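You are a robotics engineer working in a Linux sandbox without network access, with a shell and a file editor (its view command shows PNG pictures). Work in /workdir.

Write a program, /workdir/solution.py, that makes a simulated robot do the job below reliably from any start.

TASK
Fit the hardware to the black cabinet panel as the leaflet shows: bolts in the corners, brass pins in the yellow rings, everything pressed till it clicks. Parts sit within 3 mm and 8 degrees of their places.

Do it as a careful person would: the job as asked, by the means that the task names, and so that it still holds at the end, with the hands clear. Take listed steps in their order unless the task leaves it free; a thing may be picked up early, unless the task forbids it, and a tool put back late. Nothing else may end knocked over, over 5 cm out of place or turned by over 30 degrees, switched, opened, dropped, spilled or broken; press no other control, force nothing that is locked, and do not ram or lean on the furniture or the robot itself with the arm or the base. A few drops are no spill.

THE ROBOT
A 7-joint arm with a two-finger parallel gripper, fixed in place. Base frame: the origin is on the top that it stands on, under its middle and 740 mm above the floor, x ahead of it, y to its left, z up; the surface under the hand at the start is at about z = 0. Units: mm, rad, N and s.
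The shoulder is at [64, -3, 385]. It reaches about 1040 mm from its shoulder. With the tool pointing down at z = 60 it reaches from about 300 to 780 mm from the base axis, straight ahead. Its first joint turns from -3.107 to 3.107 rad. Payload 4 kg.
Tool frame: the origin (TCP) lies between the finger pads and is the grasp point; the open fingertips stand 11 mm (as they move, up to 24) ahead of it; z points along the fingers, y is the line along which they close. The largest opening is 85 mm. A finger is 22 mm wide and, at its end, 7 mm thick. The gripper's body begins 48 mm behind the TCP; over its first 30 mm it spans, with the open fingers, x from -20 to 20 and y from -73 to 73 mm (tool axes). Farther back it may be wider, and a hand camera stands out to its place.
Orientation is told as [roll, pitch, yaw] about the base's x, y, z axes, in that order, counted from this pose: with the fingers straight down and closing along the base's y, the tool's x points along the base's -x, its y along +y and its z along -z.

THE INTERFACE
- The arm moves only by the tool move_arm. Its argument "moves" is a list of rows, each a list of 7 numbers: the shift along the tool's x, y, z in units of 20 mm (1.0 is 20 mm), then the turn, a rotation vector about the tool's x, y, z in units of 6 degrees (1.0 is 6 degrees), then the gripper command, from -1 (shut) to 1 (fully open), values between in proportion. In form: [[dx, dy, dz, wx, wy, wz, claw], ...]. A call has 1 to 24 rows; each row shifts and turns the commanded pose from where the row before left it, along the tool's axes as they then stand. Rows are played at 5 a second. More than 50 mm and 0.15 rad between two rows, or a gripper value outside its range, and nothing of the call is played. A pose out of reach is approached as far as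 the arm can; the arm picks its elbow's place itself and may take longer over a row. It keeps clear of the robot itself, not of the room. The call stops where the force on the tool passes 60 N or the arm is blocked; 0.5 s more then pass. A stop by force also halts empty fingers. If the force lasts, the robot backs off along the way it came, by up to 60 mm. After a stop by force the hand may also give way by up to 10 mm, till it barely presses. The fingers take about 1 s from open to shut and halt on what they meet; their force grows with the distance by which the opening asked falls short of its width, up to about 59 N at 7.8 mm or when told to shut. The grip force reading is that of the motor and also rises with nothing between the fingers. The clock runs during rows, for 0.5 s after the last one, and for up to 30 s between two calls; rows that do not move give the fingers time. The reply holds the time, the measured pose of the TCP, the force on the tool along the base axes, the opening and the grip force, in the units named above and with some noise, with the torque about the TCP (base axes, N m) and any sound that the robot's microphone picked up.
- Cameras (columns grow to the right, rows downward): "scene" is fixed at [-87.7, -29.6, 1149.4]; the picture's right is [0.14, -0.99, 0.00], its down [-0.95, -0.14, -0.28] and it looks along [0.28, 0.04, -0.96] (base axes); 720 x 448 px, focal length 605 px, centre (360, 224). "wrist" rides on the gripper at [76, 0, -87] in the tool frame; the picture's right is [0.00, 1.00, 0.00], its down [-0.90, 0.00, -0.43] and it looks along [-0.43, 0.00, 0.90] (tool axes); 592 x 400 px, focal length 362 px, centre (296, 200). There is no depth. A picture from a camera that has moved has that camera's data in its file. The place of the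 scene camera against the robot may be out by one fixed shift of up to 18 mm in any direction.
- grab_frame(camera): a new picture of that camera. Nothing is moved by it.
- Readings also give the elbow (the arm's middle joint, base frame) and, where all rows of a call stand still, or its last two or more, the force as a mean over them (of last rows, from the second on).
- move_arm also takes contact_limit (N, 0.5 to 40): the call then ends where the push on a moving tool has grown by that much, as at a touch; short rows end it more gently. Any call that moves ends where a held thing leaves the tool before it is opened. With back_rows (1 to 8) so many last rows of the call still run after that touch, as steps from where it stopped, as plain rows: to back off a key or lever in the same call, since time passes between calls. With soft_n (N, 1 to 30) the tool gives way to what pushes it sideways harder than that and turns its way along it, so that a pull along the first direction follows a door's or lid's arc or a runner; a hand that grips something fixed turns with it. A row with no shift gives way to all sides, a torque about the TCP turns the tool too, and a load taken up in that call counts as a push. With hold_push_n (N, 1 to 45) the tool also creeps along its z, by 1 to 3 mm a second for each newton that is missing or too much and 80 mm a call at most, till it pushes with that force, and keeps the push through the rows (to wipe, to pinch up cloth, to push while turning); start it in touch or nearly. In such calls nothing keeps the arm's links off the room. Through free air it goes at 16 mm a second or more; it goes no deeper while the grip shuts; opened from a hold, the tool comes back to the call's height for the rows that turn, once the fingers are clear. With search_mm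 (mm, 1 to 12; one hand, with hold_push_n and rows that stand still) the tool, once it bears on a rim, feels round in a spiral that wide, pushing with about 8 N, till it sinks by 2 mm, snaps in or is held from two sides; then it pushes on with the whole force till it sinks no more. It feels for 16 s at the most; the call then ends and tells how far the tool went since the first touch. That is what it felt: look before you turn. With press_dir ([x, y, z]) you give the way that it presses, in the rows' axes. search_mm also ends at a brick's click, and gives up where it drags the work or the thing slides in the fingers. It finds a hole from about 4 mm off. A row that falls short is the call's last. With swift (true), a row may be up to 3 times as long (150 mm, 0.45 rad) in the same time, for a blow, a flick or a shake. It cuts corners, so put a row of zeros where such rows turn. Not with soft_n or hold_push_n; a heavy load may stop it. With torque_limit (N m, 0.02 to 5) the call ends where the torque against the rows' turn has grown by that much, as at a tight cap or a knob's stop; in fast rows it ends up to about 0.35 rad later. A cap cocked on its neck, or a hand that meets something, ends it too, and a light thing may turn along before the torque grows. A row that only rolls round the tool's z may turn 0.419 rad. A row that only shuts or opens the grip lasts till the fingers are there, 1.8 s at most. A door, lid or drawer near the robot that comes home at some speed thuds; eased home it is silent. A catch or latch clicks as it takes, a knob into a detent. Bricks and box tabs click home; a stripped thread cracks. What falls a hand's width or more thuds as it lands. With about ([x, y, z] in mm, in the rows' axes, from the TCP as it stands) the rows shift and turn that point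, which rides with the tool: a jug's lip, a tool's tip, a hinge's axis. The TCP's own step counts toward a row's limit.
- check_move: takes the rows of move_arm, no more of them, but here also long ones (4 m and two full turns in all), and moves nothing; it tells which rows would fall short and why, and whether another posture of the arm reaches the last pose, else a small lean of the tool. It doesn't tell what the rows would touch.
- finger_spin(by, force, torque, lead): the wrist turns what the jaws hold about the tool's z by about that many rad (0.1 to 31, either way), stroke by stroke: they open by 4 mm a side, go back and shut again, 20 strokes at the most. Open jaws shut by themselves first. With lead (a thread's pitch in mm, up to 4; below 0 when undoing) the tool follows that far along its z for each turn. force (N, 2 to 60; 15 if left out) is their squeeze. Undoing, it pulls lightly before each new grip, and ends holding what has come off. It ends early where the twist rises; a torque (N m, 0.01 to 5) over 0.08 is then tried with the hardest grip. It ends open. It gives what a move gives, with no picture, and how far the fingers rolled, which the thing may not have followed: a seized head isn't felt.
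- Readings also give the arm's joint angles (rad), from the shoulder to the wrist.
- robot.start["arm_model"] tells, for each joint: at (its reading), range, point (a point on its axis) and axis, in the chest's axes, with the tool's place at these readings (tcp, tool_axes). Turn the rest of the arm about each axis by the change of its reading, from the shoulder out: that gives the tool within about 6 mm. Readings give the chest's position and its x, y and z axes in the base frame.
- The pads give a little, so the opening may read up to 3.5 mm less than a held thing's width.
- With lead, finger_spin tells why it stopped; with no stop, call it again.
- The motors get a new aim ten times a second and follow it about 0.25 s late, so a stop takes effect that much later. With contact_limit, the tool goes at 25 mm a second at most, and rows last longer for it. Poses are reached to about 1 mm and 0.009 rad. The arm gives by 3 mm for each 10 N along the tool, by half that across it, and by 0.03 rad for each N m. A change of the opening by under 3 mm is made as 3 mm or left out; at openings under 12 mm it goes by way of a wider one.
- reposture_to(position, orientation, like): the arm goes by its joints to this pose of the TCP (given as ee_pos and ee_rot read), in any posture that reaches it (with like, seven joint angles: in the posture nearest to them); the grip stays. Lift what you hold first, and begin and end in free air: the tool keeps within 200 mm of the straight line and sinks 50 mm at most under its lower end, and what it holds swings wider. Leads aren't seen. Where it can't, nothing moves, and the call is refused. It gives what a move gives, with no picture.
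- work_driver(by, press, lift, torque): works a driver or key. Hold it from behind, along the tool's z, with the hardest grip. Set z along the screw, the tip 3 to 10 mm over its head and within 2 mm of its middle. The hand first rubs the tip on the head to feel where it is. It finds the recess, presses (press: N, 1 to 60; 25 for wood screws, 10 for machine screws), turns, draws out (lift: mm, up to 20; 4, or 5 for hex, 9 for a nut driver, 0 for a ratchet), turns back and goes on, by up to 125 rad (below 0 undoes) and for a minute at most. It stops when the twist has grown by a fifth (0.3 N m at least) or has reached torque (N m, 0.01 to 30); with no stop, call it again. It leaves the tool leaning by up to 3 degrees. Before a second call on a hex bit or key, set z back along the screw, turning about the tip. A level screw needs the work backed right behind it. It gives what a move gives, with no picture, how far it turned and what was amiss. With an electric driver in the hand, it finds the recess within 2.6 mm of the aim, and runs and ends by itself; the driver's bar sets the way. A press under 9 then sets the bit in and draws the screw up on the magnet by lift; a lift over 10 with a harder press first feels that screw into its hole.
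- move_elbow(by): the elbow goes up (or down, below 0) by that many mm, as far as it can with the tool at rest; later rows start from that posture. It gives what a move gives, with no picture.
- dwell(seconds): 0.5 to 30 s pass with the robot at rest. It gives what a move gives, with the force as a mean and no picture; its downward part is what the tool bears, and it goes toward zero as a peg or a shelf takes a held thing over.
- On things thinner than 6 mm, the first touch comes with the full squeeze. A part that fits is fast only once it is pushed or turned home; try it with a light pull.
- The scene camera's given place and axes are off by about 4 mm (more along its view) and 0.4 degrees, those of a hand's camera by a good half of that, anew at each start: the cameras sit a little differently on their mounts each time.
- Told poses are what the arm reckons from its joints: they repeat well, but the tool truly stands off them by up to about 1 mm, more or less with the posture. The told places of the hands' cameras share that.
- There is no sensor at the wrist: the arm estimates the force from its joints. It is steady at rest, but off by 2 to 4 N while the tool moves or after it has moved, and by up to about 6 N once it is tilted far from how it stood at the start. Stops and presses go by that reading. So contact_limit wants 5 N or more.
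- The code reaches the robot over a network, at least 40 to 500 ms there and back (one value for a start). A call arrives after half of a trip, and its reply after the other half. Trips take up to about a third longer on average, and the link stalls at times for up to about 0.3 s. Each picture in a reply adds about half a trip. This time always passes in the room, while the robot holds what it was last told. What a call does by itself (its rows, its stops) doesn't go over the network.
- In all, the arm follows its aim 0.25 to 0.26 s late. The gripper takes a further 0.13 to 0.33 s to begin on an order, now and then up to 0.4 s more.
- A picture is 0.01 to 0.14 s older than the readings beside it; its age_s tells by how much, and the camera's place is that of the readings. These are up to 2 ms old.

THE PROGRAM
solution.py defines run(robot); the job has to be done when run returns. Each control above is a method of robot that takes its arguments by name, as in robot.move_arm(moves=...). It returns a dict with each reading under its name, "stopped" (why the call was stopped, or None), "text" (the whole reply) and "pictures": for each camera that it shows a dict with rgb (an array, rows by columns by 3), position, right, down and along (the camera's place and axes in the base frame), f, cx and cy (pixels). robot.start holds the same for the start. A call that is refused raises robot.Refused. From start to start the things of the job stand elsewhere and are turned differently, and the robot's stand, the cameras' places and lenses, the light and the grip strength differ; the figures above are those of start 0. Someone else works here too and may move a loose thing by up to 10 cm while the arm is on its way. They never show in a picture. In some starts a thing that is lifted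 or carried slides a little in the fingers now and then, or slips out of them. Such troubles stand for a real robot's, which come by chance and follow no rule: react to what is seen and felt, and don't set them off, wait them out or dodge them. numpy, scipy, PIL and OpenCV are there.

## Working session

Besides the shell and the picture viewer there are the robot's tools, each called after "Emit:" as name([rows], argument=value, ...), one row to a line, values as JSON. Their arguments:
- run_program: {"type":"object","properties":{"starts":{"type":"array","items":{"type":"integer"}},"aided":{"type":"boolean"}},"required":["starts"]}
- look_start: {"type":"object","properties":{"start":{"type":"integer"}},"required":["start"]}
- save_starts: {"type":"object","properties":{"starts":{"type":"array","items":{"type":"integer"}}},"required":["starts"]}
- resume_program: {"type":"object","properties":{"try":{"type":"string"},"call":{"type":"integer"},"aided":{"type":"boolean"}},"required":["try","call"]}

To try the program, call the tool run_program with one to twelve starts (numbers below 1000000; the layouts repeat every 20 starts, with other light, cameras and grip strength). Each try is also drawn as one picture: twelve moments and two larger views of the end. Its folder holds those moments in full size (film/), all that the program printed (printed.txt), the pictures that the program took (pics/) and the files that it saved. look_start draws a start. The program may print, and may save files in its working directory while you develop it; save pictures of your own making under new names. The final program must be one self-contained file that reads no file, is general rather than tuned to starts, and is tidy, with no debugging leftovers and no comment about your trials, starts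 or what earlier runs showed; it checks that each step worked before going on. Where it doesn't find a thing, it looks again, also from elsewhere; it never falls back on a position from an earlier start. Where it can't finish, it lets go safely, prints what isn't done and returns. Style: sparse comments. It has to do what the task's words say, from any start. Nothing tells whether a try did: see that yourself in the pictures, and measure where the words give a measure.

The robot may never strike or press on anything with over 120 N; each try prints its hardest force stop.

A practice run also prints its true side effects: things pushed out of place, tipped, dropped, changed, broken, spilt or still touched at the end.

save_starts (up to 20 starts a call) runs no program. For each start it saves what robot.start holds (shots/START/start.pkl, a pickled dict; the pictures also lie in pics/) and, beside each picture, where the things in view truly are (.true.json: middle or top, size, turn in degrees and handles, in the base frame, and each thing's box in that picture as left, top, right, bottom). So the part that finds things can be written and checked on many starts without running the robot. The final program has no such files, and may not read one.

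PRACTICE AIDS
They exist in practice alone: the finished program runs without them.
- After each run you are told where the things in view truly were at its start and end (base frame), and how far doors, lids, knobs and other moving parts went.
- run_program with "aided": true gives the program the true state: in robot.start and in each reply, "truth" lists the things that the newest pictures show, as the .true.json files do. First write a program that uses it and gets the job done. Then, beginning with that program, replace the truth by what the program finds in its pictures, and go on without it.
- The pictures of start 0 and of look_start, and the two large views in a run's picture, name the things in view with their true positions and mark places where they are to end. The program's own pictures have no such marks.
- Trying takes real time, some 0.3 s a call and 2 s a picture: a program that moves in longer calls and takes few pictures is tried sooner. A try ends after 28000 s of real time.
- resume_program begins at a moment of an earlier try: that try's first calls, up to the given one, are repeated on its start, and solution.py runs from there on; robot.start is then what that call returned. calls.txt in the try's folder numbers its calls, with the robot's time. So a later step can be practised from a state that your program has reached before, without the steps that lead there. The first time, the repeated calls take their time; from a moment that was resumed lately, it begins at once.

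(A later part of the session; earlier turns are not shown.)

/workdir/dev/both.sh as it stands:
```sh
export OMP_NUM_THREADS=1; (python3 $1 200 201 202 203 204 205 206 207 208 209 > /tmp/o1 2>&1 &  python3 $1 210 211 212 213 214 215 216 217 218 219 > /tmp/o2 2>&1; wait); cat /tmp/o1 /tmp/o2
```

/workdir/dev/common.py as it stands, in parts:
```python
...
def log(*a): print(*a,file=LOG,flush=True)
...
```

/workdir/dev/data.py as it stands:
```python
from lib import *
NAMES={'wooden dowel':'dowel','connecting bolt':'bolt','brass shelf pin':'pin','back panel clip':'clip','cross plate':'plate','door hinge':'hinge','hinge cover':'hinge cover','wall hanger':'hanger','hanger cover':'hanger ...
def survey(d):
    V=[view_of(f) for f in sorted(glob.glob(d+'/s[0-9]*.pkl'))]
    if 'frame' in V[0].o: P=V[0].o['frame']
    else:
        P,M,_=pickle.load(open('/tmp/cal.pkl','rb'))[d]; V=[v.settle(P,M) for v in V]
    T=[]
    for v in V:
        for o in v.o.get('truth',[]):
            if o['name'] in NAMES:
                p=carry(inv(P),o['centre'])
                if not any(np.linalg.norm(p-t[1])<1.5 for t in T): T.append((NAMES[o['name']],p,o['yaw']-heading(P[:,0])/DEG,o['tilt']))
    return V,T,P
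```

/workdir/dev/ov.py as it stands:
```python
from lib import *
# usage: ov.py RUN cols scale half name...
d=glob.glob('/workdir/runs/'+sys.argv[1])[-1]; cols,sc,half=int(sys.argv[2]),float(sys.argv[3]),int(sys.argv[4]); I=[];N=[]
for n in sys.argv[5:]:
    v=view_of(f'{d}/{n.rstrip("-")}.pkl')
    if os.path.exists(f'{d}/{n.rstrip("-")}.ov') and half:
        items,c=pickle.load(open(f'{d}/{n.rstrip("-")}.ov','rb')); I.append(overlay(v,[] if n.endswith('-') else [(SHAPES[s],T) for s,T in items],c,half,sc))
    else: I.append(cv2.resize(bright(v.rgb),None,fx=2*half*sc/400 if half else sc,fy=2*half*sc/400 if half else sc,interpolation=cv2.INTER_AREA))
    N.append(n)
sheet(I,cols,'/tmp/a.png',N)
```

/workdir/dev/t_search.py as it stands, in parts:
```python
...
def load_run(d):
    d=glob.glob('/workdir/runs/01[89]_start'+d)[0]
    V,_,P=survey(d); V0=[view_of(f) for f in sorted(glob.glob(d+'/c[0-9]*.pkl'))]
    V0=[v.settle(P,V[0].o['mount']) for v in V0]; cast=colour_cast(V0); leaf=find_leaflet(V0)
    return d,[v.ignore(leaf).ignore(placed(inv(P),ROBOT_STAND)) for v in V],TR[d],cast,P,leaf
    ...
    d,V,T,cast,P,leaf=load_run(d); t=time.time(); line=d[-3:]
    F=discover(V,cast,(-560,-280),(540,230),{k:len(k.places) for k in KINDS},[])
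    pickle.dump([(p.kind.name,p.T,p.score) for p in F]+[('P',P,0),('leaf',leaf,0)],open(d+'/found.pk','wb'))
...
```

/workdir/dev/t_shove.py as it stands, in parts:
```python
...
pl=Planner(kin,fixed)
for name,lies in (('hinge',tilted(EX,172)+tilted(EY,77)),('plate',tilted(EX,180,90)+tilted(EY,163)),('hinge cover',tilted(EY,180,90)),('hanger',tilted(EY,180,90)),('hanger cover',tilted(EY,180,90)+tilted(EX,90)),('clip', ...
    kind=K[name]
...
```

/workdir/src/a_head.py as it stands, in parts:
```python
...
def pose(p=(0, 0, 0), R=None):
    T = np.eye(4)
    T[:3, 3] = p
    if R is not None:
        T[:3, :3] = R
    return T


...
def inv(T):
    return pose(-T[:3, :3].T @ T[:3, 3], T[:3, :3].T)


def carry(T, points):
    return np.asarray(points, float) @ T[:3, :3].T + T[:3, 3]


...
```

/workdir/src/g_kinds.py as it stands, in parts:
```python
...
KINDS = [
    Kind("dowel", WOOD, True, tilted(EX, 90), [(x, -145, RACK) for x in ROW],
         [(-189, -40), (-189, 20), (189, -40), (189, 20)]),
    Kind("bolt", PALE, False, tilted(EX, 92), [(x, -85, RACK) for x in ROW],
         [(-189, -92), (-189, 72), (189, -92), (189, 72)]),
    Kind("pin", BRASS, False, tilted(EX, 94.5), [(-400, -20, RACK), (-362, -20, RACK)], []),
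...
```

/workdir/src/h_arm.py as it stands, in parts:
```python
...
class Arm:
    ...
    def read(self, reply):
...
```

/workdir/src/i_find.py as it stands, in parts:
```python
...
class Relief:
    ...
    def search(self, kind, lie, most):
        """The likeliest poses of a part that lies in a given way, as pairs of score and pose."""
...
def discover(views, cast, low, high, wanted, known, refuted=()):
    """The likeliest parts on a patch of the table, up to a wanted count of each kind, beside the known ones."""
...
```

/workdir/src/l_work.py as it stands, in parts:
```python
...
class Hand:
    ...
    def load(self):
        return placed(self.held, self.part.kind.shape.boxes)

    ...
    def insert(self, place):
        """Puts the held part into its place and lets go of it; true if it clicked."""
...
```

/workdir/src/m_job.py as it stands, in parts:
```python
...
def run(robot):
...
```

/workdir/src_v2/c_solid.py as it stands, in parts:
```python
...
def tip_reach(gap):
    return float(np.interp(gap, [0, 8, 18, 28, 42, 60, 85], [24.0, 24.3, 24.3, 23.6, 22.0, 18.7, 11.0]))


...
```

```bash
cd /workdir; f=runs/023_start262/log.txt; sed -n '/===== hinge \[/,$p' $f | grep -v '^slack\|^gripped\|reposture' | head -120 | sed 's/  */ /g' | cut -c1-170
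```

```text
===== hinge [-122.0 -93.0] 1354.4
plan hinge [318.4 -7.1 25.7] 3.3 inf
plan hinge [447.1 -40.5 21.6] 2.3 inf
locate hinge [447.1 -40.5 21.6] 0.62 -> True [447.3 -40.3 22.0] 0.65 tilt 17 views 120 121
plan hinge [447.3 -40.3 22.0] 2.5 inf
pick hinge w 18/27 lean -37 cost 1.8 seen 0.63 of 0.65 moved [-0.6 -0.4 -0.1] 0.2 deg c122
inhand 0.25>0.59 [ 0.9 -0.4 0.4] [-0.2 -0.2 -0.3] truth [0.4 2.9 0.6] tilt 1 yaw 0 c123
poke short 0.0 lean -20 [ 0.1 -0.8 8.5] 0.008 [-2.0 2.0 -0.0]
 push h 2.8 aim 2.5 F [-3.0 1.0 1.0] xy [0.6 0.2] gap 18.0
 push h 1.1 aim 1.0 F [-3.0 2.0 0.0] xy [-0.1 -0.6] gap 18.0
 push h -0.4 aim -0.1 F [-3.0 2.0 1.0] xy [-0.2 0.0] gap 18.0
 push h 3.9 aim 3.4 F [-3.0 2.0 1.0] xy [ 0.2 -0.1] gap 18.0
 push h 2.3 aim 1.9 F [-3.0 2.0 1.0] xy [ 0.3 -0.0] gap 18.0
 push h 1.3 aim 0.4 F [-0.0 1.0 2.0] xy [-0.2 0.0] gap 18.0
 push h 1.1 aim -1.0 F [-3.0 -1.0 8.0] xy [-0.1 0.0] gap 18.0
 push h 1.1 aim -2.1 F [-3.0 -1.0 11.0] xy [0.0 0.1] gap 18.0
 push h 1.1 aim -3.2 F [-3.0 -1.0 14.0] xy [0.0 0.1] gap 18.0
 push h 1.1 aim -4.3 F [-1.0 0.0 16.0] xy [-0.1 0.0] gap 18.0
 push h 1.0 aim -5.4 F [-3.0 -1.0 19.0] xy [0.0 0.1] gap 18.0
 push h 1.0 aim -6.5 F [-2.0 -0.0 22.0] xy [-0.1 0.1] gap 18.0
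 push h 1.0 aim -7.5 F [-2.0 -0.0 25.0] xy [-0.1 0.1] gap 18.0
 push h 1.0 aim -8.5 F [-2.0 -0.0 28.0] xy [-0.1 0.1] gap 18.0
 push h 0.9 aim -9.5 F [-2.0 -0.0 31.0] xy [-0.1 0.1] gap 18.0
 push h 0.9 aim -10.5 F [-3.0 0.0 34.0] xy [-0.1 0.1] gap 18.0
 push h 0.9 aim -11.5 F [-3.0 0.0 36.0] xy [-0.1 0.1] gap 18.0
entered to 0.4
stands hinge 0.21 [2.7 0.4 2.7] tilt 1.8 truth [ 1.0 0.6 -1.7] tilt 16 yaw 0 c124
stands hinge 0.25 [-1.4 -0.9 7.1] tilt 4.6 truth [0.0 0.6 0.3] tilt 14 yaw 0 c125
locate hinge [-122.4 -122.2 43.4] 0.65 -> False [-122.4 -122.2 43.4] 0.65 tilt 0 views 127 128
TROUBLE the part is not where it was
found [('hinge', [-183, 38, 89], np.float64(0.26))]
locate hinge [-183.1 38.1 89.4] 0.26 -> False [-183.1 38.1 89.4] 0.26 tilt 87 views 133 134
found []
found [('hinge', [73, 120, 89], np.float64(0.24))]
locate hinge [ 73.0 120.0 88.5] 0.24 -> False [ 73.0 120.0 88.5] 0.24 tilt 74 views 153 154
found [('hinge', [36, 104, 88], np.float64(0.23))]
locate hinge [ 36.4 104.4 87.9] 0.23 -> False [ 36.4 104.4 87.9] 0.23 tilt 100 views 155 156
found [('hinge', [64, 125, 62], np.float64(0.2))]
locate hinge [ 64.1 124.6 62.0] 0.20 -> False [ 64.1 124.6 62.0] 0.20 tilt 104 views 157 158
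found [('hinge', [590, -142, 53], np.float64(0.35))]
locate hinge [ 590.3 -142.3 53.3] 0.35 -> False [ 590.3 -142.3 53.3] 0.35 tilt 101 views 193 194
found [('hinge', [-595, 54, 31], np.float64(0.32))]
locate hinge [-594.6 54.2 31.4] 0.32 -> False [-594.6 54.2 31.4] 0.32 tilt 100 views 195 196
found [('hinge', [596, -174, 29], np.float64(0.3))]
locate hinge [ 596.0 -173.5 28.9] 0.30 -> False [ 596.0 -173.5 28.9] 0.30 tilt 72 views 197 198
missing ['hinge']
locate hinge [318.4 -7.1 25.7] 0.70 -> True [318.6 -7.1 25.7] 0.64 tilt 5 views 199 200
plan hinge [318.6 -7.1 25.7] 3.3 inf
pick hinge w 18/27 lean -25 cost 3.1 seen 0.63 of 0.64 moved [ 0.2 -0.2 -0.0] 0.4 deg c201
inhand 0.43>0.59 [-0.7 -0.1 0.3] [-0.0 1.4 0.0] truth [1.2 2.2 0.3] tilt 2 yaw 0 c202
 ! 1947.9 [-121.9 -93.5 85.0] [-2.0 1.0 35.0] ['heard: snap']
poke short 0.0 lean -21 [ 0.0 0.3 14.7] 0.004 [-2.0 1.0 35.0]
 push h 10.1 aim -3.2 F [-1.0 2.0 4.0] xy [-0.1 0.2] gap 18.0
 push h 10.1 aim -4.7 F [-1.0 2.0 7.0] xy [-0.1 0.2] gap 18.0
 push h 9.6 aim -5.9 F [-1.0 3.0 9.0] xy [-0.3 0.3] gap 18.0
stands hinge 0.63 [-0.4 0.4 15.3] tilt 2.8 truth [1.0 0.6 0.3] tilt 0 yaw 0 c203
stands hinge 0.69 [-0.3 0.7 15.4] tilt 2.6 truth [1.0 0.6 0.3] tilt 0 yaw 0 c204
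===== hinge [122.0 -93.0] 1968.9
found []
found [('hinge', [596, -175, 29], np.float64(0.3))]
locate hinge [ 595.8 -174.8 29.1] 0.30 -> False [ 595.8 -174.8 29.1] 0.30 tilt 72 views 258 259
found [('hinge', [-92, 105, 87], np.float64(0.27))]
locate hinge [-91.9 104.7 87.4] 0.27 -> False [-91.9 104.7 87.4] 0.27 tilt 96 views 260 261
found [('hinge', [-591, -245, 30], np.float64(0.26))]
locate hinge [-590.9 -245.0 29.9] 0.26 -> False [-590.9 -245.0 29.9] 0.26 tilt 67 views 262 263
missing ['hinge']
===== hinge cover [-122.0 -93.0] 2284.0
plan hinge cover [380.2 93.4 31.4] 2.2 inf
plan hinge cover [280.1 92.9 31.7] 2.1 inf
locate hinge cover [280.1 92.9 31.7] 0.53 -> True [280.3 93.7 31.3] 0.66 tilt 1 views 264 265
plan hinge cover [280.3 93.7 31.3] 2.2 inf
pick hinge cover w 17/26 lean -10 cost 1.9 seen 0.70 of 0.66 moved [-0.1 -0.6 0.0] 0.1 deg c266
inhand 0.63>0.75 [ 0.5 -0.1 0.1] [-0.0 2.1 0.0] truth [ 0.7 1.0 -0.1] tilt 1 yaw 0 c267
poke short 0.0 lean -12 [ 0.5 -0.5 10.9] 0.002 [-3.0 -3.0 48.0]
 push h 6.5 aim -8.7 F [-2.0 -4.0 2.0] xy [ 0.4 -0.4] gap 18.0
blocked at 10.0
poke short 0.0 lean -12 [-0.1 0.4 10.5] 0.001 [-2.0 -0.0 16.0]
 push h 6.9 aim 0.6 F [-1.0 2.0 6.0] xy [-0.1 0.3] gap 18.0
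 push h 6.9 aim -0.9 F [-1.0 2.0 9.0] xy [-0.1 0.3] gap 18.0
 push h 6.9 aim -1.9 F [-1.0 2.0 12.0] xy [-0.1 0.3] gap 18.0
blocked at 10.4
poke short 0.0 lean -12 [-0.5 0.4 10.5] 0.009 [-5.0 1.0 17.0]
 push h 7.0 aim 0.7 F [-4.0 2.0 6.0] xy [-0.6 0.3] gap 18.0
 push h 7.0 aim -0.8 F [-7.0 1.0 9.0] xy [-0.4 0.3] gap 18.0
 push h 6.9 aim -1.8 F [-6.0 2.0 11.0] xy [-0.4 0.2] gap 18.0
blocked at 10.4
inhand 0.40>0.50 [ 1.7 -0.1 -0.9] [ 0.0 -1.7 0.0] truth [ 0.7 -1.6 4.0] tilt 2 yaw 0 c268
poke short 0.0 lean -10 [-0.6 -0.1 10.4] 0.005 [-4.0 -1.0 20.0]
 push h 6.9 aim -0.1 F [-4.0 -1.0 2.0] xy [-0.6 -0.1] gap 18.0
 push h 6.9 aim -1.6 F [-4.0 -1.0 8.0] xy [-0.5 -0.1] gap 18.0
 push h 6.8 aim -2.6 F [-6.0 -1.0 11.0] xy [-0.5 -0.2] gap 18.0
 push h 6.8 aim -3.6 F [-7.0 -3.0 14.0] xy [-0.3 -0.2] gap 18.0
blocked at 10.3
poke short 0.0 lean -10 [-0.1 0.3 10.6] 0.003 [-1.0 2.0 19.0]
 push h 7.0 aim 0.1 F [-1.0 2.0 3.0] xy [-0.1 0.3] gap 18.0
 push h 7.0 aim -1.4 F [-1.0 1.0 9.0] xy [-0.1 0.3] gap 18.0
 push h 7.0 aim -2.4 F [-1.0 1.0 12.0] xy [-0.1 0.3] gap 18.0
blocked at 10.5
poke short 0.0 lean -10 [ 0.3 -0.0 10.4] 0.004 [-1.0 5.0 15.0]
 push h 6.9 aim 0.6 F [-1.0 4.0 6.0] xy [ 0.3 -0.1] gap 18.0
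 push h 6.9 aim -0.9 F [-1.0 4.0 9.0] xy [ 0.3 -0.1] gap 18.0
 push h 6.9 aim -1.9 F [-1.0 4.0 12.0] xy [ 0.3 -0.1] gap 18.0
blocked at 10.4
poke short 0.0 lean -10 [-0.1 -0.4 10.1] 0.002 [-3.0 1.0 16.0]
 push h 6.5 aim 0.7 F [-5.0 -1.0 6.0] xy [-0.0 -0.4] gap 18.0
 push h 6.5 aim -0.8 F [-5.0 -1.0 9.0] xy [-0.0 -0.4] gap 18.0
 push h 6.5 aim -1.8 F [-5.0 -1.0 12.0] xy [-0.1 -0.4] gap 18.0
blocked at 10.0
poke short 0.0 lean -10 [ 0.1 -0.0 10.7] 0.002 [-3.0 -1.0 19.0]
 push h 7.1 aim 0.4 F [-3.0 -1.0 3.0] xy [ 0.1 -0.1] gap 18.0
 push h 7.1 aim -1.1 F [-3.0 -2.0 9.0] xy [ 0.1 -0.1] gap 18.0
 push h 7.1 aim -2.1 F [-1.0 -2.0 12.0] xy [ 0.1 -0.1] gap 18.0
blocked at 10.6
inhand 0.47>0.56 [ 0.5 -0.1 -1.3] [-0.0 -1.3 0.0] truth [ 1.2 -3.4 3.2] tilt 1 yaw 0 c269
poke short 0.0 lean -9 [-0.4 0.0 11.3] 0.005 [-4.0 1.0 25.0]
 push h 7.8 aim -1.0 F [-4.0 1.0 6.0] xy [-0.3 0.0] gap 18.0
 push h 7.8 aim -2.5 F [-6.0 -1.0 9.0] xy [-0.3 0.0] gap 18.0
 push h 7.8 aim -3.5 F [-6.0 -1.0 12.0] xy [-0.2 0.0] gap 18.0
blocked at 11.3
poke short 0.0 lean -9 [-0.6 0.5 11.1] 0.004 [-3.0 2.0 21.0]
```

```bash
cd /workdir; cat > dev/t_grips.py <<'E'
from data import *
import re
kind=sys.argv[1]; pat=sys.argv[2]
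K=next(k for k in KINDS if k.name==kind)
for d in sorted(glob.glob('/workdir/runs/'+pat)):
    L=open(d+'/log.txt').read().split('\n')
    for i,l in enumerate(L):
        if l.startswith('pick '+kind+' w'):
            name=l.split()[-1]; res=None
            for j in range(i+1,min(i+14,len(L))):
                if L[j].startswith(('gripped','empty','met')): res=L[j]; break
                if L[j].startswith('TROUBLE'): break
            if not res: continue
            after=next((x for x in L[j+1:j+12] if x.startswith(('TROUBLE','inhand'))),'')
            p=np.array(re.search(r'\[([^\]]*)\]',res).group(1).split(),float)
            o=pickle.load(open(f'{d}/{name}.pkl','rb')); items,c=pickle.load(open(f'{d}/{name}.ov','rb')); T=items[1][1]
            tool=pose(p,o['T'][:3,:3]); G=inv(T)@tool
            w=float(l.split(' w ')[1].split('/')[0])
            tips=carry(G,[(x,0,tip_reach(w)) for x in (-11,11)])
            tr=[carry(inv(o['frame']),t['centre']) for t in o.get('truth',[]) if NAMES.get(t['name'])==kind]
            off=min(((t-c)@T[:3,:3] for t in tr),key=np.linalg.norm,default=np.zeros(3))
            print(d[-3:],name,res.split()[0][:4],'w%d'%w,'gap',res.split('gap')[1].split()[0],'up',T[2,:3].round(1),'tips',tips.round(1).tolist(),'truth',off.round(1),after[:40] if after.startswith('TR') else '')
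E
python dev/t_grips.py plate '02[23]*'
```

```text
240 c117 grip w40 gap 40.2 up [-0.  0.  1.] tips [[-11.4, -0.1, 4.8], [10.3, -0.1, 1.4]] truth [-0.3 -0.3 -0.7] 
240 c123 grip w12 gap 12.1 up [-0.   0.5  0.9] tips [[-0.2, -3.2, 12.1], [-0.3, 15.9, 1.1]] truth [-0.4 -0.3 -0.8] 
243 c252 grip w12 gap 12.0 up [0. 0. 1.] tips [[-0.0, 16.6, 11.7], [-0.1, -4.1, 4.3]] truth [-0.1 -0.2 -1. ] 
243 c257 grip w40 gap 40.0 up [-0.  0.  1.] tips [[-10.8, 0.2, 1.7], [11.2, 0.2, 1.9]] truth [ 0.1 -0.4 -0.5] 
244 c167 grip w40 gap 40.0 up [ 0. -0.  1.] tips [[10.4, -0.5, 5.3], [-11.3, -0.5, 1.8]] truth [ 0.7  0.3 -1.2] 
244 c172 grip w12 gap 11.8 up [-0.4 -0.7  0.6] tips [[-0.2, 16.5, 12.2], [-0.1, -4.2, 4.7]] truth [-0.8  1.1 -1.2] 
261 c113 grip w40 gap 40.0 up [ 0. -0.  1.] tips [[11.7, -0.1, 4.8], [-10.0, -0.2, 1.4]] truth [-0.2 -0.6 -0.9] 
261 c118 grip w12 gap 12.1 up [-0.5  0.5  0.7] tips [[0.1, -16.8, 12.3], [-0.0, 3.9, 4.9]] truth [ 0.2  0.  -0.9] 
262 c112 grip w12 gap 12.0 up [-0. -0.  1.] tips [[-0.5, -12.6, 8.2], [-0.7, 9.0, 4.5]] truth [ 0.2  0.9 -0.9] 
262 c117 grip w12 gap 12.0 up [-0.4  0.6  0.7] tips [[-0.2, -16.3, 12.7], [-0.1, 4.4, 5.3]] truth [ 0.6 -0.1 -0. ] 
265 c111 grip w40 gap 40.0 up [-0. -0.  1.] tips [[-12.5, 0.2, 4.7], [9.2, 0.3, 1.4]] truth [-0.2  0.3 -0.4] 
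265 c116 grip w40 gap 40.0 up [ 0. -0.  1.] tips [[15.9, -0.0, 12.4], [-3.2, -0.1, 1.6]] truth [-0.5 -0.4 -0.7] 
266 c106 empt w12 gap 20.7 up [0.  0.5 0.9] tips [[-0.4, 10.8, 5.0], [-0.4, -11.2, 5.2]] truth [ 0.2  0.5 -1.8] TROUBLE the fingers did not find the par
266 c109 grip w12 gap 12.0 up [0.  0.5 0.9] tips [[-0.2, 10.1, 4.8], [-0.4, -11.9, 4.8]] truth [ 0.   1.  -1.8] 
266 c114 grip w12 gap 12.0 up [0. 0. 1.] tips [[0.4, -17.7, 11.7], [0.5, 2.9, 4.1]] truth [-0.7  0.3 -1. ] 
270 c111 grip w12 gap 12.0 up [0. 0. 1.] tips [[0.1, 16.4, 12.2], [0.1, -4.3, 4.8]] truth [ 0.1 -0.3 -1. ] 
270 c116 grip w12 gap 12.0 up [ 0. -0.  1.] tips [[-0.3, -11.0, 5.8], [-0.2, 11.0, 5.8]] truth [ 0.4 -0.1 -0.6] 
275 c134 empt w12 gap 20.9 up [ 0.5 -0.5  0.7] tips [[0.2, 11.0, 7.3], [0.2, -11.0, 7.3]] truth [ 0.4  0.3 -1.2] TROUBLE the fingers did not find the par
275 c137 empt w12 gap 20.9 up [ 0.5 -0.6  0.7] tips [[1.0, -10.8, 6.0], [0.8, 11.2, 6.0]] truth [ 0.2  0.1 -1. ] TROUBLE the fingers did not find the par
275 c140 empt w12 gap 20.9 up [ 0.4 -0.6  0.6] tips [[0.2, 11.0, 6.3], [0.2, -11.0, 6.2]] truth [-0.5  0.1 -1. ] TROUBLE the fingers did not find the par
275 c143 empt w12 gap 20.9 up [ 0.4 -0.7  0.6] tips [[-0.2, 10.3, 7.9], [-0.3, -11.7, 7.8]] truth [-0.2  0.2 -1. ] TROUBLE the fingers did not find the par
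275 c146 empt w12 gap 20.9 up [ 0.4 -0.7  0.6] tips [[0.4, 10.5, 8.7], [0.3, -11.5, 8.6]] truth [-0.8  0.1 -0.7] TROUBLE the fingers did not find the par
275 c149 grip w12 gap 12.0 up [ 0.4 -0.7  0.6] tips [[-0.3, 13.7, 9.0], [-0.3, -8.0, 5.3]] truth [-0.2  0.6 -0.3] 
275 c154 empt w12 gap 20.9 up [-0.4 -0.7  0.6] tips [[0.1, 11.3, 5.6], [0.2, -10.7, 6.2]] truth [-0.   0.1 -1.1] TROUBLE the fingers did not find the par
275 c157 empt w12 gap 20.9 up [-0.4 -0.6  0.6] tips [[-0.8, 10.8, 8.1], [-0.9, -11.2, 8.6]] truth [-0.2  0.3 -0.9] TROUBLE the fingers did not find the par
275 c160 grip w12 gap 12.0 up [-0.4 -0.6  0.6] tips [[0.3, 16.7, 12.2], [0.4, -4.0, 4.7]] truth [ 0.3  0.1 -1.1] 
278 c129 grip w12 gap 12.0 up [-0.   0.5  0.9] tips [[-0.2, 11.2, 5.4], [-0.3, -10.8, 5.5]] truth [-0.8 -0.4 -1.3] TROUBLE the part has slipped out
278 c136 grip w12 gap 12.0 up [-0.   0.5  0.9] tips [[-0.1, 10.6, 6.0], [-0.2, -11.4, 5.9]] truth [-0.3 -0.8 -0.6] TROUBLE the part has slipped out
278 c143 grip w12 gap 12.0 up [-0.   0.5  0.9] tips [[0.2, 11.0, 5.5], [0.2, -11.0, 5.4]] truth [-0.3 -0.7 -0.9] TROUBLE the part has slipped out
278 c152 grip w12 gap 12.0 up [ 0.  0. -1.] tips [[0.1, 22.5, 9.1], [0.0, 5.5, -4.9]] truth [-0.6 -0.1  1.4] 
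278 c156 grip w12 gap 12.0 up [ 0.  1. -0.] tips [[0.1, -16.8, 12.4], [0.2, 3.9, 4.9]] truth [-0.5 -0.3  0.1] 
278 c161 grip w12 gap 12.0 up [-0.  -0.5  0.9] tips [[-0.1, 4.0, 5.1], [-0.2, -16.4, 13.2]] truth [ 0.3  0.3 -0.9] TROUBLE the arm did not arrive
278 c164 grip w12 gap 12.0 up [-0.  -0.5  0.9] tips [[-0.3, -16.7, 12.9], [-0.3, 4.0, 5.4]] truth [ 1.  -0.5 -1.8] 
```

```bash
cd /workdir; python dev/ov.py 023_start278 3 3.5 55 c153- c156- c157- c153 c156 c157
```

```text
(no output)
```

View /tmp/a.png

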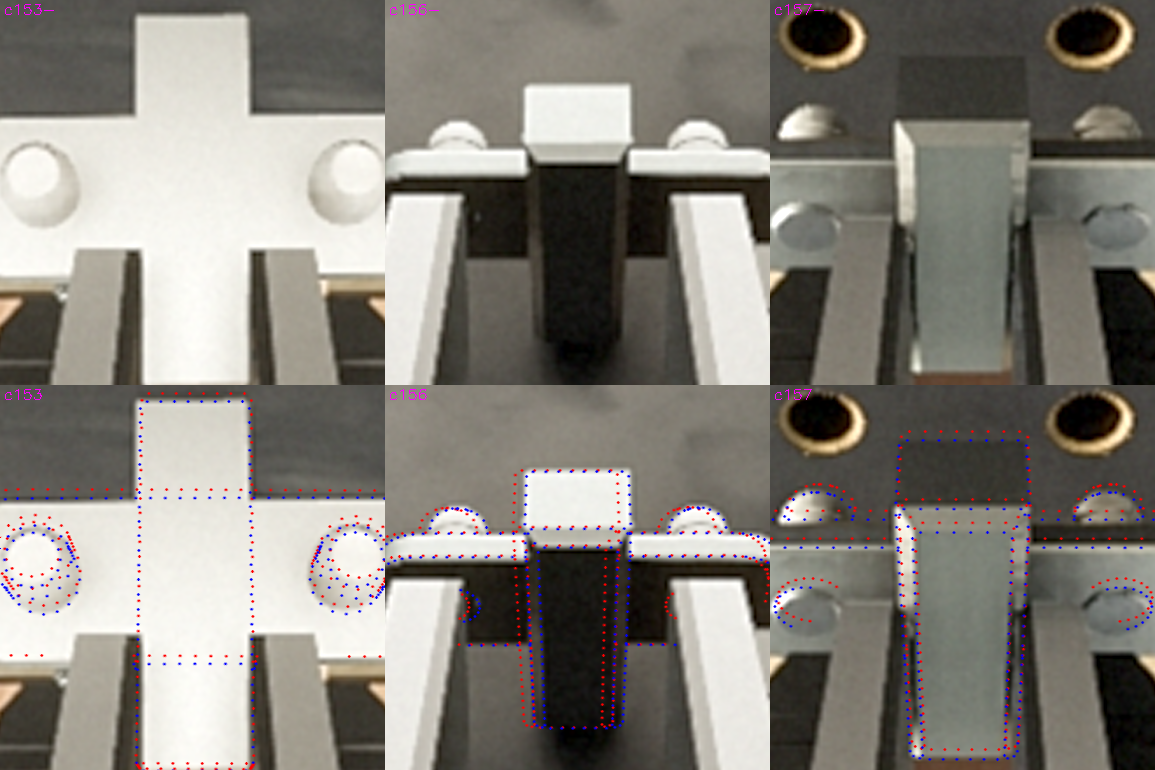

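```bash
cd /workdir; sed -n '/^plan plate \[ 351.5/,/^locate plate \[28.7/p' runs/023_start278/log.txt | sed 's/  */ /g;s/out of reach, approached as far as the arm can//' | cut -c1-170; echo; grep -B14 -A3 'did not arrive' runs/023_start275/log.txt | sed 's/  */ /g;s/out of reach, approached as far as the arm can//' | cut -c1-190; echo;  grep -B8 -A6 'no free way' runs/023_start270/log.txt | sed 's/  */ /g;s/out of reach, approached as far as the arm can//' | cut -c1-190; for s in 261 265 266 270 275 278; do echo $s $(grep -c 'out of reach' runs/023_start$s/log.txt) $(grep -c reposture runs/023_start$s/log.txt); done
```

```text
plan plate [ 351.5 -137.8 25.7] 5.6 4.8
 ! 1931.0 [ 310.8 -121.9 217.7] [ 2.0 -4.0 -1.0] [': row 21 (row 21: joint 4, 7 at its end (1 is at the shoulder); short by 30.0 mm and 0.0 rad)']
 reposture [ 0.5 0.6 0.2 2.5 0.8 0.8 -3.1] None
pick plate w 12/21 lean 52 cost 3.7 seen 0.73 of 0.64 moved [-0.4 -0.1 0.1] 0.2 deg c161
gripped 1955.3 [ 333.6 -132.3 51.5] err [-0.2 -0.2 -0.1] 0.005 F [ 0.0 -1.4 0.1] gap 12.0 58.5 
 ! 1961.4 [383.2 -33.5 229.5] [ 1.0 -0.0 -0.0] [': row 5 (row 5: joint 6, 7 at its end (1 is at the shoulder); short by 5.0 mm and 0.017 rad)']
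 reposture [-0.8 1.2 -1.4 2.3 1.2 2.0 3.1] [ 0.0 0.6 -0.0 2.3 1.0 1.0 -2.7]
 ! 1965.1 [373.3 -34.3 224.6] [-1.0 -2.0 -1.0] [': row 1 (row 1: joint 6, 7 at its end (1 is at the shoulder); short by 20.0 mm and 0.087 rad)']
 reposture [-0.8 1.2 -1.4 2.3 1.2 2.1 3.1] [ 0.0 0.6 -0.0 2.3 1.0 1.0 -2.7]
 ! 1968.1 [363.2 -34.5 218.3] [ 1.0 -3.0 -2.0] [': row 1 (row 1: joint 6, 7 at its end (1 is at the shoulder); short by 20.0 mm and 0.087 rad)']
 reposture [-0.8 1.3 -1.4 2.3 1.2 2.1 3.1] [ 0.1 0.6 -0.0 2.3 1.0 0.9 -2.7]
 ! 1971.0 [352.7 -35.5 213.7] [ 1.0 -2.0 -1.0] [': row 1 (row 1: joint 6, 7 at its end (1 is at the shoulder); short by 21.0 mm and 0.087 rad)']
 reposture [-0.7 1.3 -1.4 2.3 1.2 2.1 3.1] [ 0.1 0.6 -0.0 2.3 0.9 0.9 -2.6]
TROUBLE the arm did not arrive
 ! 1974.5 [262.8 39.8 189.7] [ 0.0 -2.0 -1.0] [': row 3 (row 3: joint 6, 7 at its end (1 is at the shoulder); short by 12.0 mm and 0.017 rad)']
 reposture [-0.4 1.3 -1.3 2.1 1.3 2.1 3.1] [ 0.3 0.7 -0.0 2.1 0.8 1.0 -2.6]
 ! 1979.0 [ 95.8 77.5 147.9] [ 2.0 -2.0 -0.0] [': row 5 (row 5: joint 6, 7 at its end (1 is at the shoulder); short by 20.0 mm and 0.017 rad)']
 reposture [ 0.0 1.4 -1.3 1.8 1.3 2.1 3.1] [ 0.7 0.9 -0.0 1.8 0.6 1.2 -2.6]
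 ! 1983.1 [ 76.9 73.1 162.8] [ 1.0 -1.0 -1.0] [': row 1 (row 1: joint 6, 7 at its end (1 is at the shoulder); short by 20.0 mm and 0.017 rad)']
 reposture [ 0.1 1.4 -1.3 1.8 1.2 2.1 3.1] [ 0.8 0.9 -0.0 1.8 0.6 1.2 -2.6]
 ! 1986.3 [ 12.4 61.1 141.7] [ 1.0 -2.0 -1.0] [': row 2 (row 2: joint 6, 7 at its end (1 is at the shoulder); short by 10.0 mm and 0.017 rad)']
 ! 1987.5 [ 12.8 59.2 160.9] [-2.0 -2.0 -2.0] [': row 1 (row 1: joint 6, 7 at its end (1 is at the shoulder); short by 10.0 mm and 0.0 rad)']
 reposture [ 0.2 1.4 -1.3 1.7 1.2 2.1 3.1] [ 0.9 0.9 -0.0 1.7 0.6 1.2 -2.6]
 ! 2000.4 [ -8.4 55.3 161.1] [-0.0 -3.0 0.0] [': row 3 (row 3: joint 6, 7 at its end (1 is at the shoulder); short by 13.0 mm and 0.122 rad)']
 reposture [ 0.3 1.4 -1.3 1.6 1.2 2.1 3.1] [ 0.9 0.9 -0.0 1.6 0.5 1.3 -2.6]
locate plate [28.7 59.0 46.6] 0.64 -> True [22.7 57.8 43.6] 0.60 tilt 31 views 162 163

 push h 3.2 aim 2.0 F [6.0 1.0 3.0] xy [ 0.5 -0.5] gap 16.4
 push h 2.9 aim 0.8 F [6.0 1.0 4.0] xy [ 0.4 -0.4] gap 16.4
 push h 2.4 aim -0.2 F [6.0 1.0 6.0] xy [ 0.2 -0.2] gap 16.4
 push h 2.4 aim -1.2 F [6.0 1.0 7.0] xy [ 0.2 -0.2] gap 16.4
 floor rise -0.0 F 6.6 lag 3.5
gripped 304.5 [-154.4 12.0 52.5] err [ 0.5 -0.6 0.5] 0.015 F [5.0 0.9 5.7] gap 7.6 63.3 
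 ! 316.6 [-196.6 23.1 126.0] [ 1.0 -0.0 1.0] [': row 20 (row 20: joint 5, 7 at its end (1 is at the shoulder); short by 3.0 mm and 0.017 rad)']
 reposture [ 0.9 0.9 0.0 1.3 3.1 -1.3 3.1] [ 0.9 0.9 -0.0 1.3 -0.1 1.3 -0.1]
 ! 319.2 [-199.3 24.3 158.4] [ 2.0 -1.0 0.0] [': row 2 (row 2: joint 5, 7 at its end (1 is at the shoulder); short by 29.0 mm and 0.052 rad)']
 reposture [ 0.9 0.9 0.0 1.3 3.1 -1.3 3.1] [ 0.9 0.9 -0.0 1.3 -0.0 1.3 -0.1]
 ! 321.6 [-200.6 24.6 159.4] [ 2.0 -2.0 0.0] [': row 2 (row 2: joint 5, 7 at its end (1 is at the shoulder); short by 31.0 mm and 0.052 rad)']
 reposture [ 0.9 0.9 0.0 1.3 3.1 -1.3 3.1] [ 0.9 0.9 -0.0 1.3 -0.0 1.3 -0.1]
 ! 324.1 [-201.2 25.5 158.7] [ 1.0 -0.0 2.0] [': row 2 (row 2: joint 5, 7 at its end (1 is at the shoulder); short by 31.0 mm and 0.035 rad)']
 reposture [ 0.9 0.9 0.0 1.3 3.1 -1.3 3.1] [ 0.9 0.9 -0.0 1.3 -0.0 1.3 -0.1]
TROUBLE the arm did not arrive
 ! 326.4 [-192.8 23.1 162.1] [ 1.0 -1.0 -0.0] [': row 1 (row 1: joint 5, 7 at its end (1 is at the shoulder); short by 32.0 mm and 0.0 rad)']
 reposture [ 0.9 0.9 0.0 1.3 3.1 -1.3 3.1] [ 0.9 0.9 -0.0 1.3 -0.0 1.3 -0.1]
 ! 328.6 [-185.4 21.2 162.4] [ 1.0 -2.0 0.0] [': row 1 (row 1: joint 5, 7 at its end (1 is at the shoulder); short by 34.0 mm and 0.0 rad)']

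stands dowel 0.72 [-0.0 0.2 0.1] tilt 1.3 truth [0.4 0.6 0.0] tilt 1 yaw -15 c030
===== dowel [-189.0 20.0] 178.0
plan dowel [-254.0 57.9 18.8] inf 7.9
plan dowel [-401.6 -44.7 19.7] inf 7.0
plan dowel [-438.6 -105.6 18.8] 5.3 6.6
 reposture [ 1.6 0.8 0.7 1.9 -0.5 0.9 -0.9] [ 1.2 0.7 -0.0 1.9 0.1 0.8 -1.5]
locate dowel [-438.6 -105.6 18.8] 0.66 -> True [-438.1 -105.3 18.9] 0.64 tilt 90 views 31 32
plan dowel [-438.1 -105.3 18.9] 5.3 6.6
TROUBLE there is no free way
 reposture [ 0.8 0.8 -0.6 1.8 0.5 1.0 -1.9] [ 1.2 0.7 -0.0 1.9 0.1 0.9 -1.5]
locate dowel [-438.1 -105.3 18.9] 0.64 -> True [-438.2 -105.5 19.0] 0.63 tilt 90 views 33 34
plan dowel [-438.2 -105.5 19.0] 7.2 6.6
pick dowel w 8/17 lean 0 cost 2.1 seen 0.73 of 0.63 moved [0.1 0.1 0.1] 0.1 deg c035
 push h 2.5 aim 2.0 F [-1.0 -2.0 -0.0] xy [0.1 0.9] gap 17.2
 push h 1.9 aim 0.8 F [-0.0 -1.0 2.0] xy [-0.4 0.3] gap 17.2
261 2 30
265 1 35
266 0 29
270 0 35
275 10 68
278 11 54
```

```bash
cd /workdir; cat runs/023_start2{61,65,66,70,75,78}/log.txt > /tmp/all.txt; echo floor; grep 'floor rise' /tmp/all.txt | awk '{printf "%s/%s ", $3,$5}'; echo; echo stands; grep '^stands' /tmp/all.txt | sed 's/hinge cover/hcover/;s/hanger cover/gcover/' | awk '{a[$2]=a[$2]" "$3} END{for(k in a){print k; print a[k]}}' | while read k; do read v; echo $k $(echo $v | tr ' ' '\n' | sort | head -7); done; echo blocked; awk '/^=====/{k=$2 ($3=="cover"?"C":"")} /^blocked/{b[k]++} /^poke/{p[k]++} /^press lean/{q[k]++} /^pick/{g[k]++} /^=====/{n[k]++} END{for(k in n) print k,"n",n[k],"picks",g[k],"pokes",p[k],"blocked",b[k],"press",q[k]}' /tmp/all.txt; grep -c shoved /tmp/all.txt; echo snaps; awk '/^=====/{k=$2 ($3=="cover"?"C":"")} /heard: snap/{s=$0; sub(/\] \[.heard.*/,"",s); n=split(s,a," "); f[k]=f[k]" "int(a[n])} END{for(k in f) print k,f[k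]}' /tmp/all.txt
```

```text
floor
-0.2/6.3 -0.6/6.0 -0.3/8.5 -0.0/7.6 -0.5/7.4 -0.1/7.8 -1.8/0.5 -0.2/6.4 0.2/6.9 0.0/8.0 0.0/6.2 -0.1/6.5 -0.1/7.6 0.2/9.3 0.0/6.3 0.4/7.6 0.1/6.7 0.2/7.1 -0.2/6.9 -0.1/8.0 -0.3/7.9 -0.1/6.9 0.0/6.7 -0.0/8.1 0.1/7.8 -0.3/6.9 -0.2/7.5 0.2/6.4 0.1/6.6 0.1/6.8 -0.1/6.8 -0.2/6.2 -0.0/6.6 -0.0/6.9 0.0/6.9 -0.1/6.7 0.1/6.4 -0.4/6.9 0.1/10.2 0.0/6.1 -0.1/6.8 -0.1/7.4 -0.0/8.4 0.1/7.1 -0.1/6.2 -0.3/8.5 0.1/6.9 0.1/6.1 -0.1/6.9 0.1/6.8 -0.2/6.6 -0.1/6.3 -0.0/6.2 
stands
clip 0.61 0.62 0.63 0.63 0.64 0.67 0.67
dowel 0.06 0.26 0.29 0.30 0.35 0.46 0.47
hinge 0.18 0.26 0.39 0.46 0.51 0.51 0.53
plate 0.60 0.61 0.61 0.62 0.64 0.66 0.68
hanger 0.74 0.75 0.77 0.79 0.79 0.79
bolt 0.37 0.44 0.46 0.46 0.48 0.49 0.50
hcover 0.66 0.71 0.72 0.73 0.73 0.74 0.74
pin 0.19 0.38 0.44 0.49 0.49 0.50 0.51
gcover 0.69 0.76 0.77 0.77 0.77 0.78 0.82
blocked
clip n 12 picks 19 pokes 16 blocked 4 press 1
check n 6 picks  pokes  blocked  press 23
dowel n 24 picks 39 pokes 40 blocked 12 press 19
hinge n 12 picks 14 pokes 12 blocked  press 2
plate n 12 picks 25 pokes 12 blocked  press 2
hangerC n 6 picks 6 pokes 9 blocked 3 press 
hanger n 6 picks 8 pokes 6 blocked  press 
hingeC n 12 picks 12 pokes 12 blocked  press 
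bolt n 24 picks 24 pokes 25 blocked 1 press 
pin n 12 picks 26 pokes 18 blocked 6 press 12
1
snaps
clip  31 21 25 21 27 22 36 16 32 30 34 29
dowel  11 10 8 14 12 23 25 1 21 23 16 1 12 29 20 2 22 2 11 27 17 1 9 2
hinge  33 22 28 31 30 29 43 30 32 35 28 27
plate  26 32 33 24 31 35 20 30 27 21 28 34
hangerC  18 20 10 23 22 22
hanger  24 31 19 23 24 18
hingeC  14 11 18 23 12 20 10 12 14 26 20 25
bolt  11 11 10 10 11 10 12 10 11 11 13 11 11 11 11 10 11 9 10 10 10 11 10 12
pin  9 11 13 9 10 11 16 24 8 14 8 15
```

```bash
cd /workdir; cp -r src src_v3; sed -i 's/len(k.places)/len(k.homes)/' dev/t_search.py; cat > /tmp/p.py <<'E'
import sys; sys.path.insert(0,'/workdir/dev')
from t_search import *
import cProfile,pstats,resource
d,V,T,cast,P,leaf=load_run(sys.argv[1])
print(resource.getrusage(0).ru_maxrss/1e3)
cProfile.run('F=discover(V,cast,(-560,-280),(570,240),{k:len(k.homes) for k in KINDS},[])','/tmp/prof')
print(len(F),resource.getrusage(0).ru_maxrss/1e3)
pstats.Stats('/tmp/prof').sort_stats('cumtime').print_stats(22)
E
OMP_NUM_THREADS=1 python /tmp/p.py 209 | sed 's/  */ /g;s/.workdir.src.//' | cut -c1-120 | grep -v '^$'; sh dev/both.sh dev/t_search.py > /tmp/base.txt; cat /tmp/base.txt | cut -c1-200
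```

```text
340.284
20 688.56
Mon Dec 28 20:12:15 2026 /tmp/prof
 5998678 function calls (5998676 primitive calls) in 25.549 seconds
 Ordered by: cumulative time
 List reduced from 300 to 22 due to restriction <22>
 ncalls tottime percall cumtime percall filename:lineno(function)
 1 0.000 0.000 25.549 25.549 {built-in method builtins.exec}
 1 0.003 0.003 25.549 25.549 <string>:1(<module>)
 1 0.004 0.004 25.546 25.546 i_find.py:294(discover)
 756 0.041 0.000 15.047 0.020 i_find.py:233(examine)
 1437 1.479 0.001 10.037 0.007 f_shape.py:120(fit)
 23 0.015 0.001 9.347 0.406 i_find.py:278(polish)
 1 2.571 2.571 6.944 6.944 i_find.py:71(__init__)
 12117 0.580 0.000 6.232 0.001 f_shape.py:87(edges)
 29586 2.651 0.000 4.317 0.000 f_shape.py:27(hidden)
 1437 0.635 0.000 3.677 0.003 i_find.py:48(support)
 12198 0.377 0.000 3.254 0.000 f_shape.py:78(showing)
 12085 1.614 0.000 2.800 0.000 f_shape.py:102(edge_peaks)
 672 2.680 0.004 2.680 0.004 {warpPerspective}
 81 1.206 0.015 2.153 0.027 i_find.py:127(search)
 836 0.047 0.000 1.910 0.002 i_find.py:190(colour_match)
 59172 1.559 0.000 1.559 0.000 {method 'reduceat' of 'numpy.ufunc' objects}
 16 0.686 0.043 1.452 0.091 i_find.py:91(features)
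 214080 1.368 0.000 1.368 0.000 {method 'reduce' of 'numpy.ufunc' objects}
 80 0.002 0.000 1.113 0.014 i_find.py:268(at_home)
 2138 0.086 0.000 0.808 0.000 i_find.py:167(seen_skin)
 21282 0.225 0.000 0.772 0.000 d_view.py:81(shows)
 15234 0.105 0.000 0.750 0.000 d_view.py:12(sample)
200 | hanger F0.70[-413.  104.   29.] | hanger cover F0.72[-280.   76.   26.] 22s
201 | pin 0.39 t94/94, 22s
202 | dowel 0.67 t98/90, | pin MISS[-295.  159.    5.] F0.40[-291.  151.    7.] 26s
203 19s
204 17s
205 | hanger cover F0.78[-280.   75.   26.] 20s
206 | pin 0.40 t95/94, 16s
207 | pin 0.41 t94/94, | plate 0.54 t10/0, 22s
208 | dowel 0.50 t90/90, | pin 0.30 e11.8 t143/30, 0.40 t94/94, 20s
209 | pin 0.42 t94/94, | plate 0.24 e5.9 t104/46, 21s
210 19s
211 20s
212 | pin 0.38 t95/94, 0.46 t94/94, 18s
213 17s
214 | pin 0.49 t94/94, 19s
215 | dowel 0.48 t90/90, | plate 0.50 t48/48, 17s
216 | pin 0.48 t94/94, 15s
217 18s
218 | pin 0.50 t94/94, 22s
219 | dowel MISS[-429.  -11.   19.] 0.48 t90/90, F0.59[ -34. -169.   30.] | plate MISS[ 441. -112.   17.] F0.43[198.  53.  50.] | hanger cover F0.66[-280.   75.   26.] 24s
```

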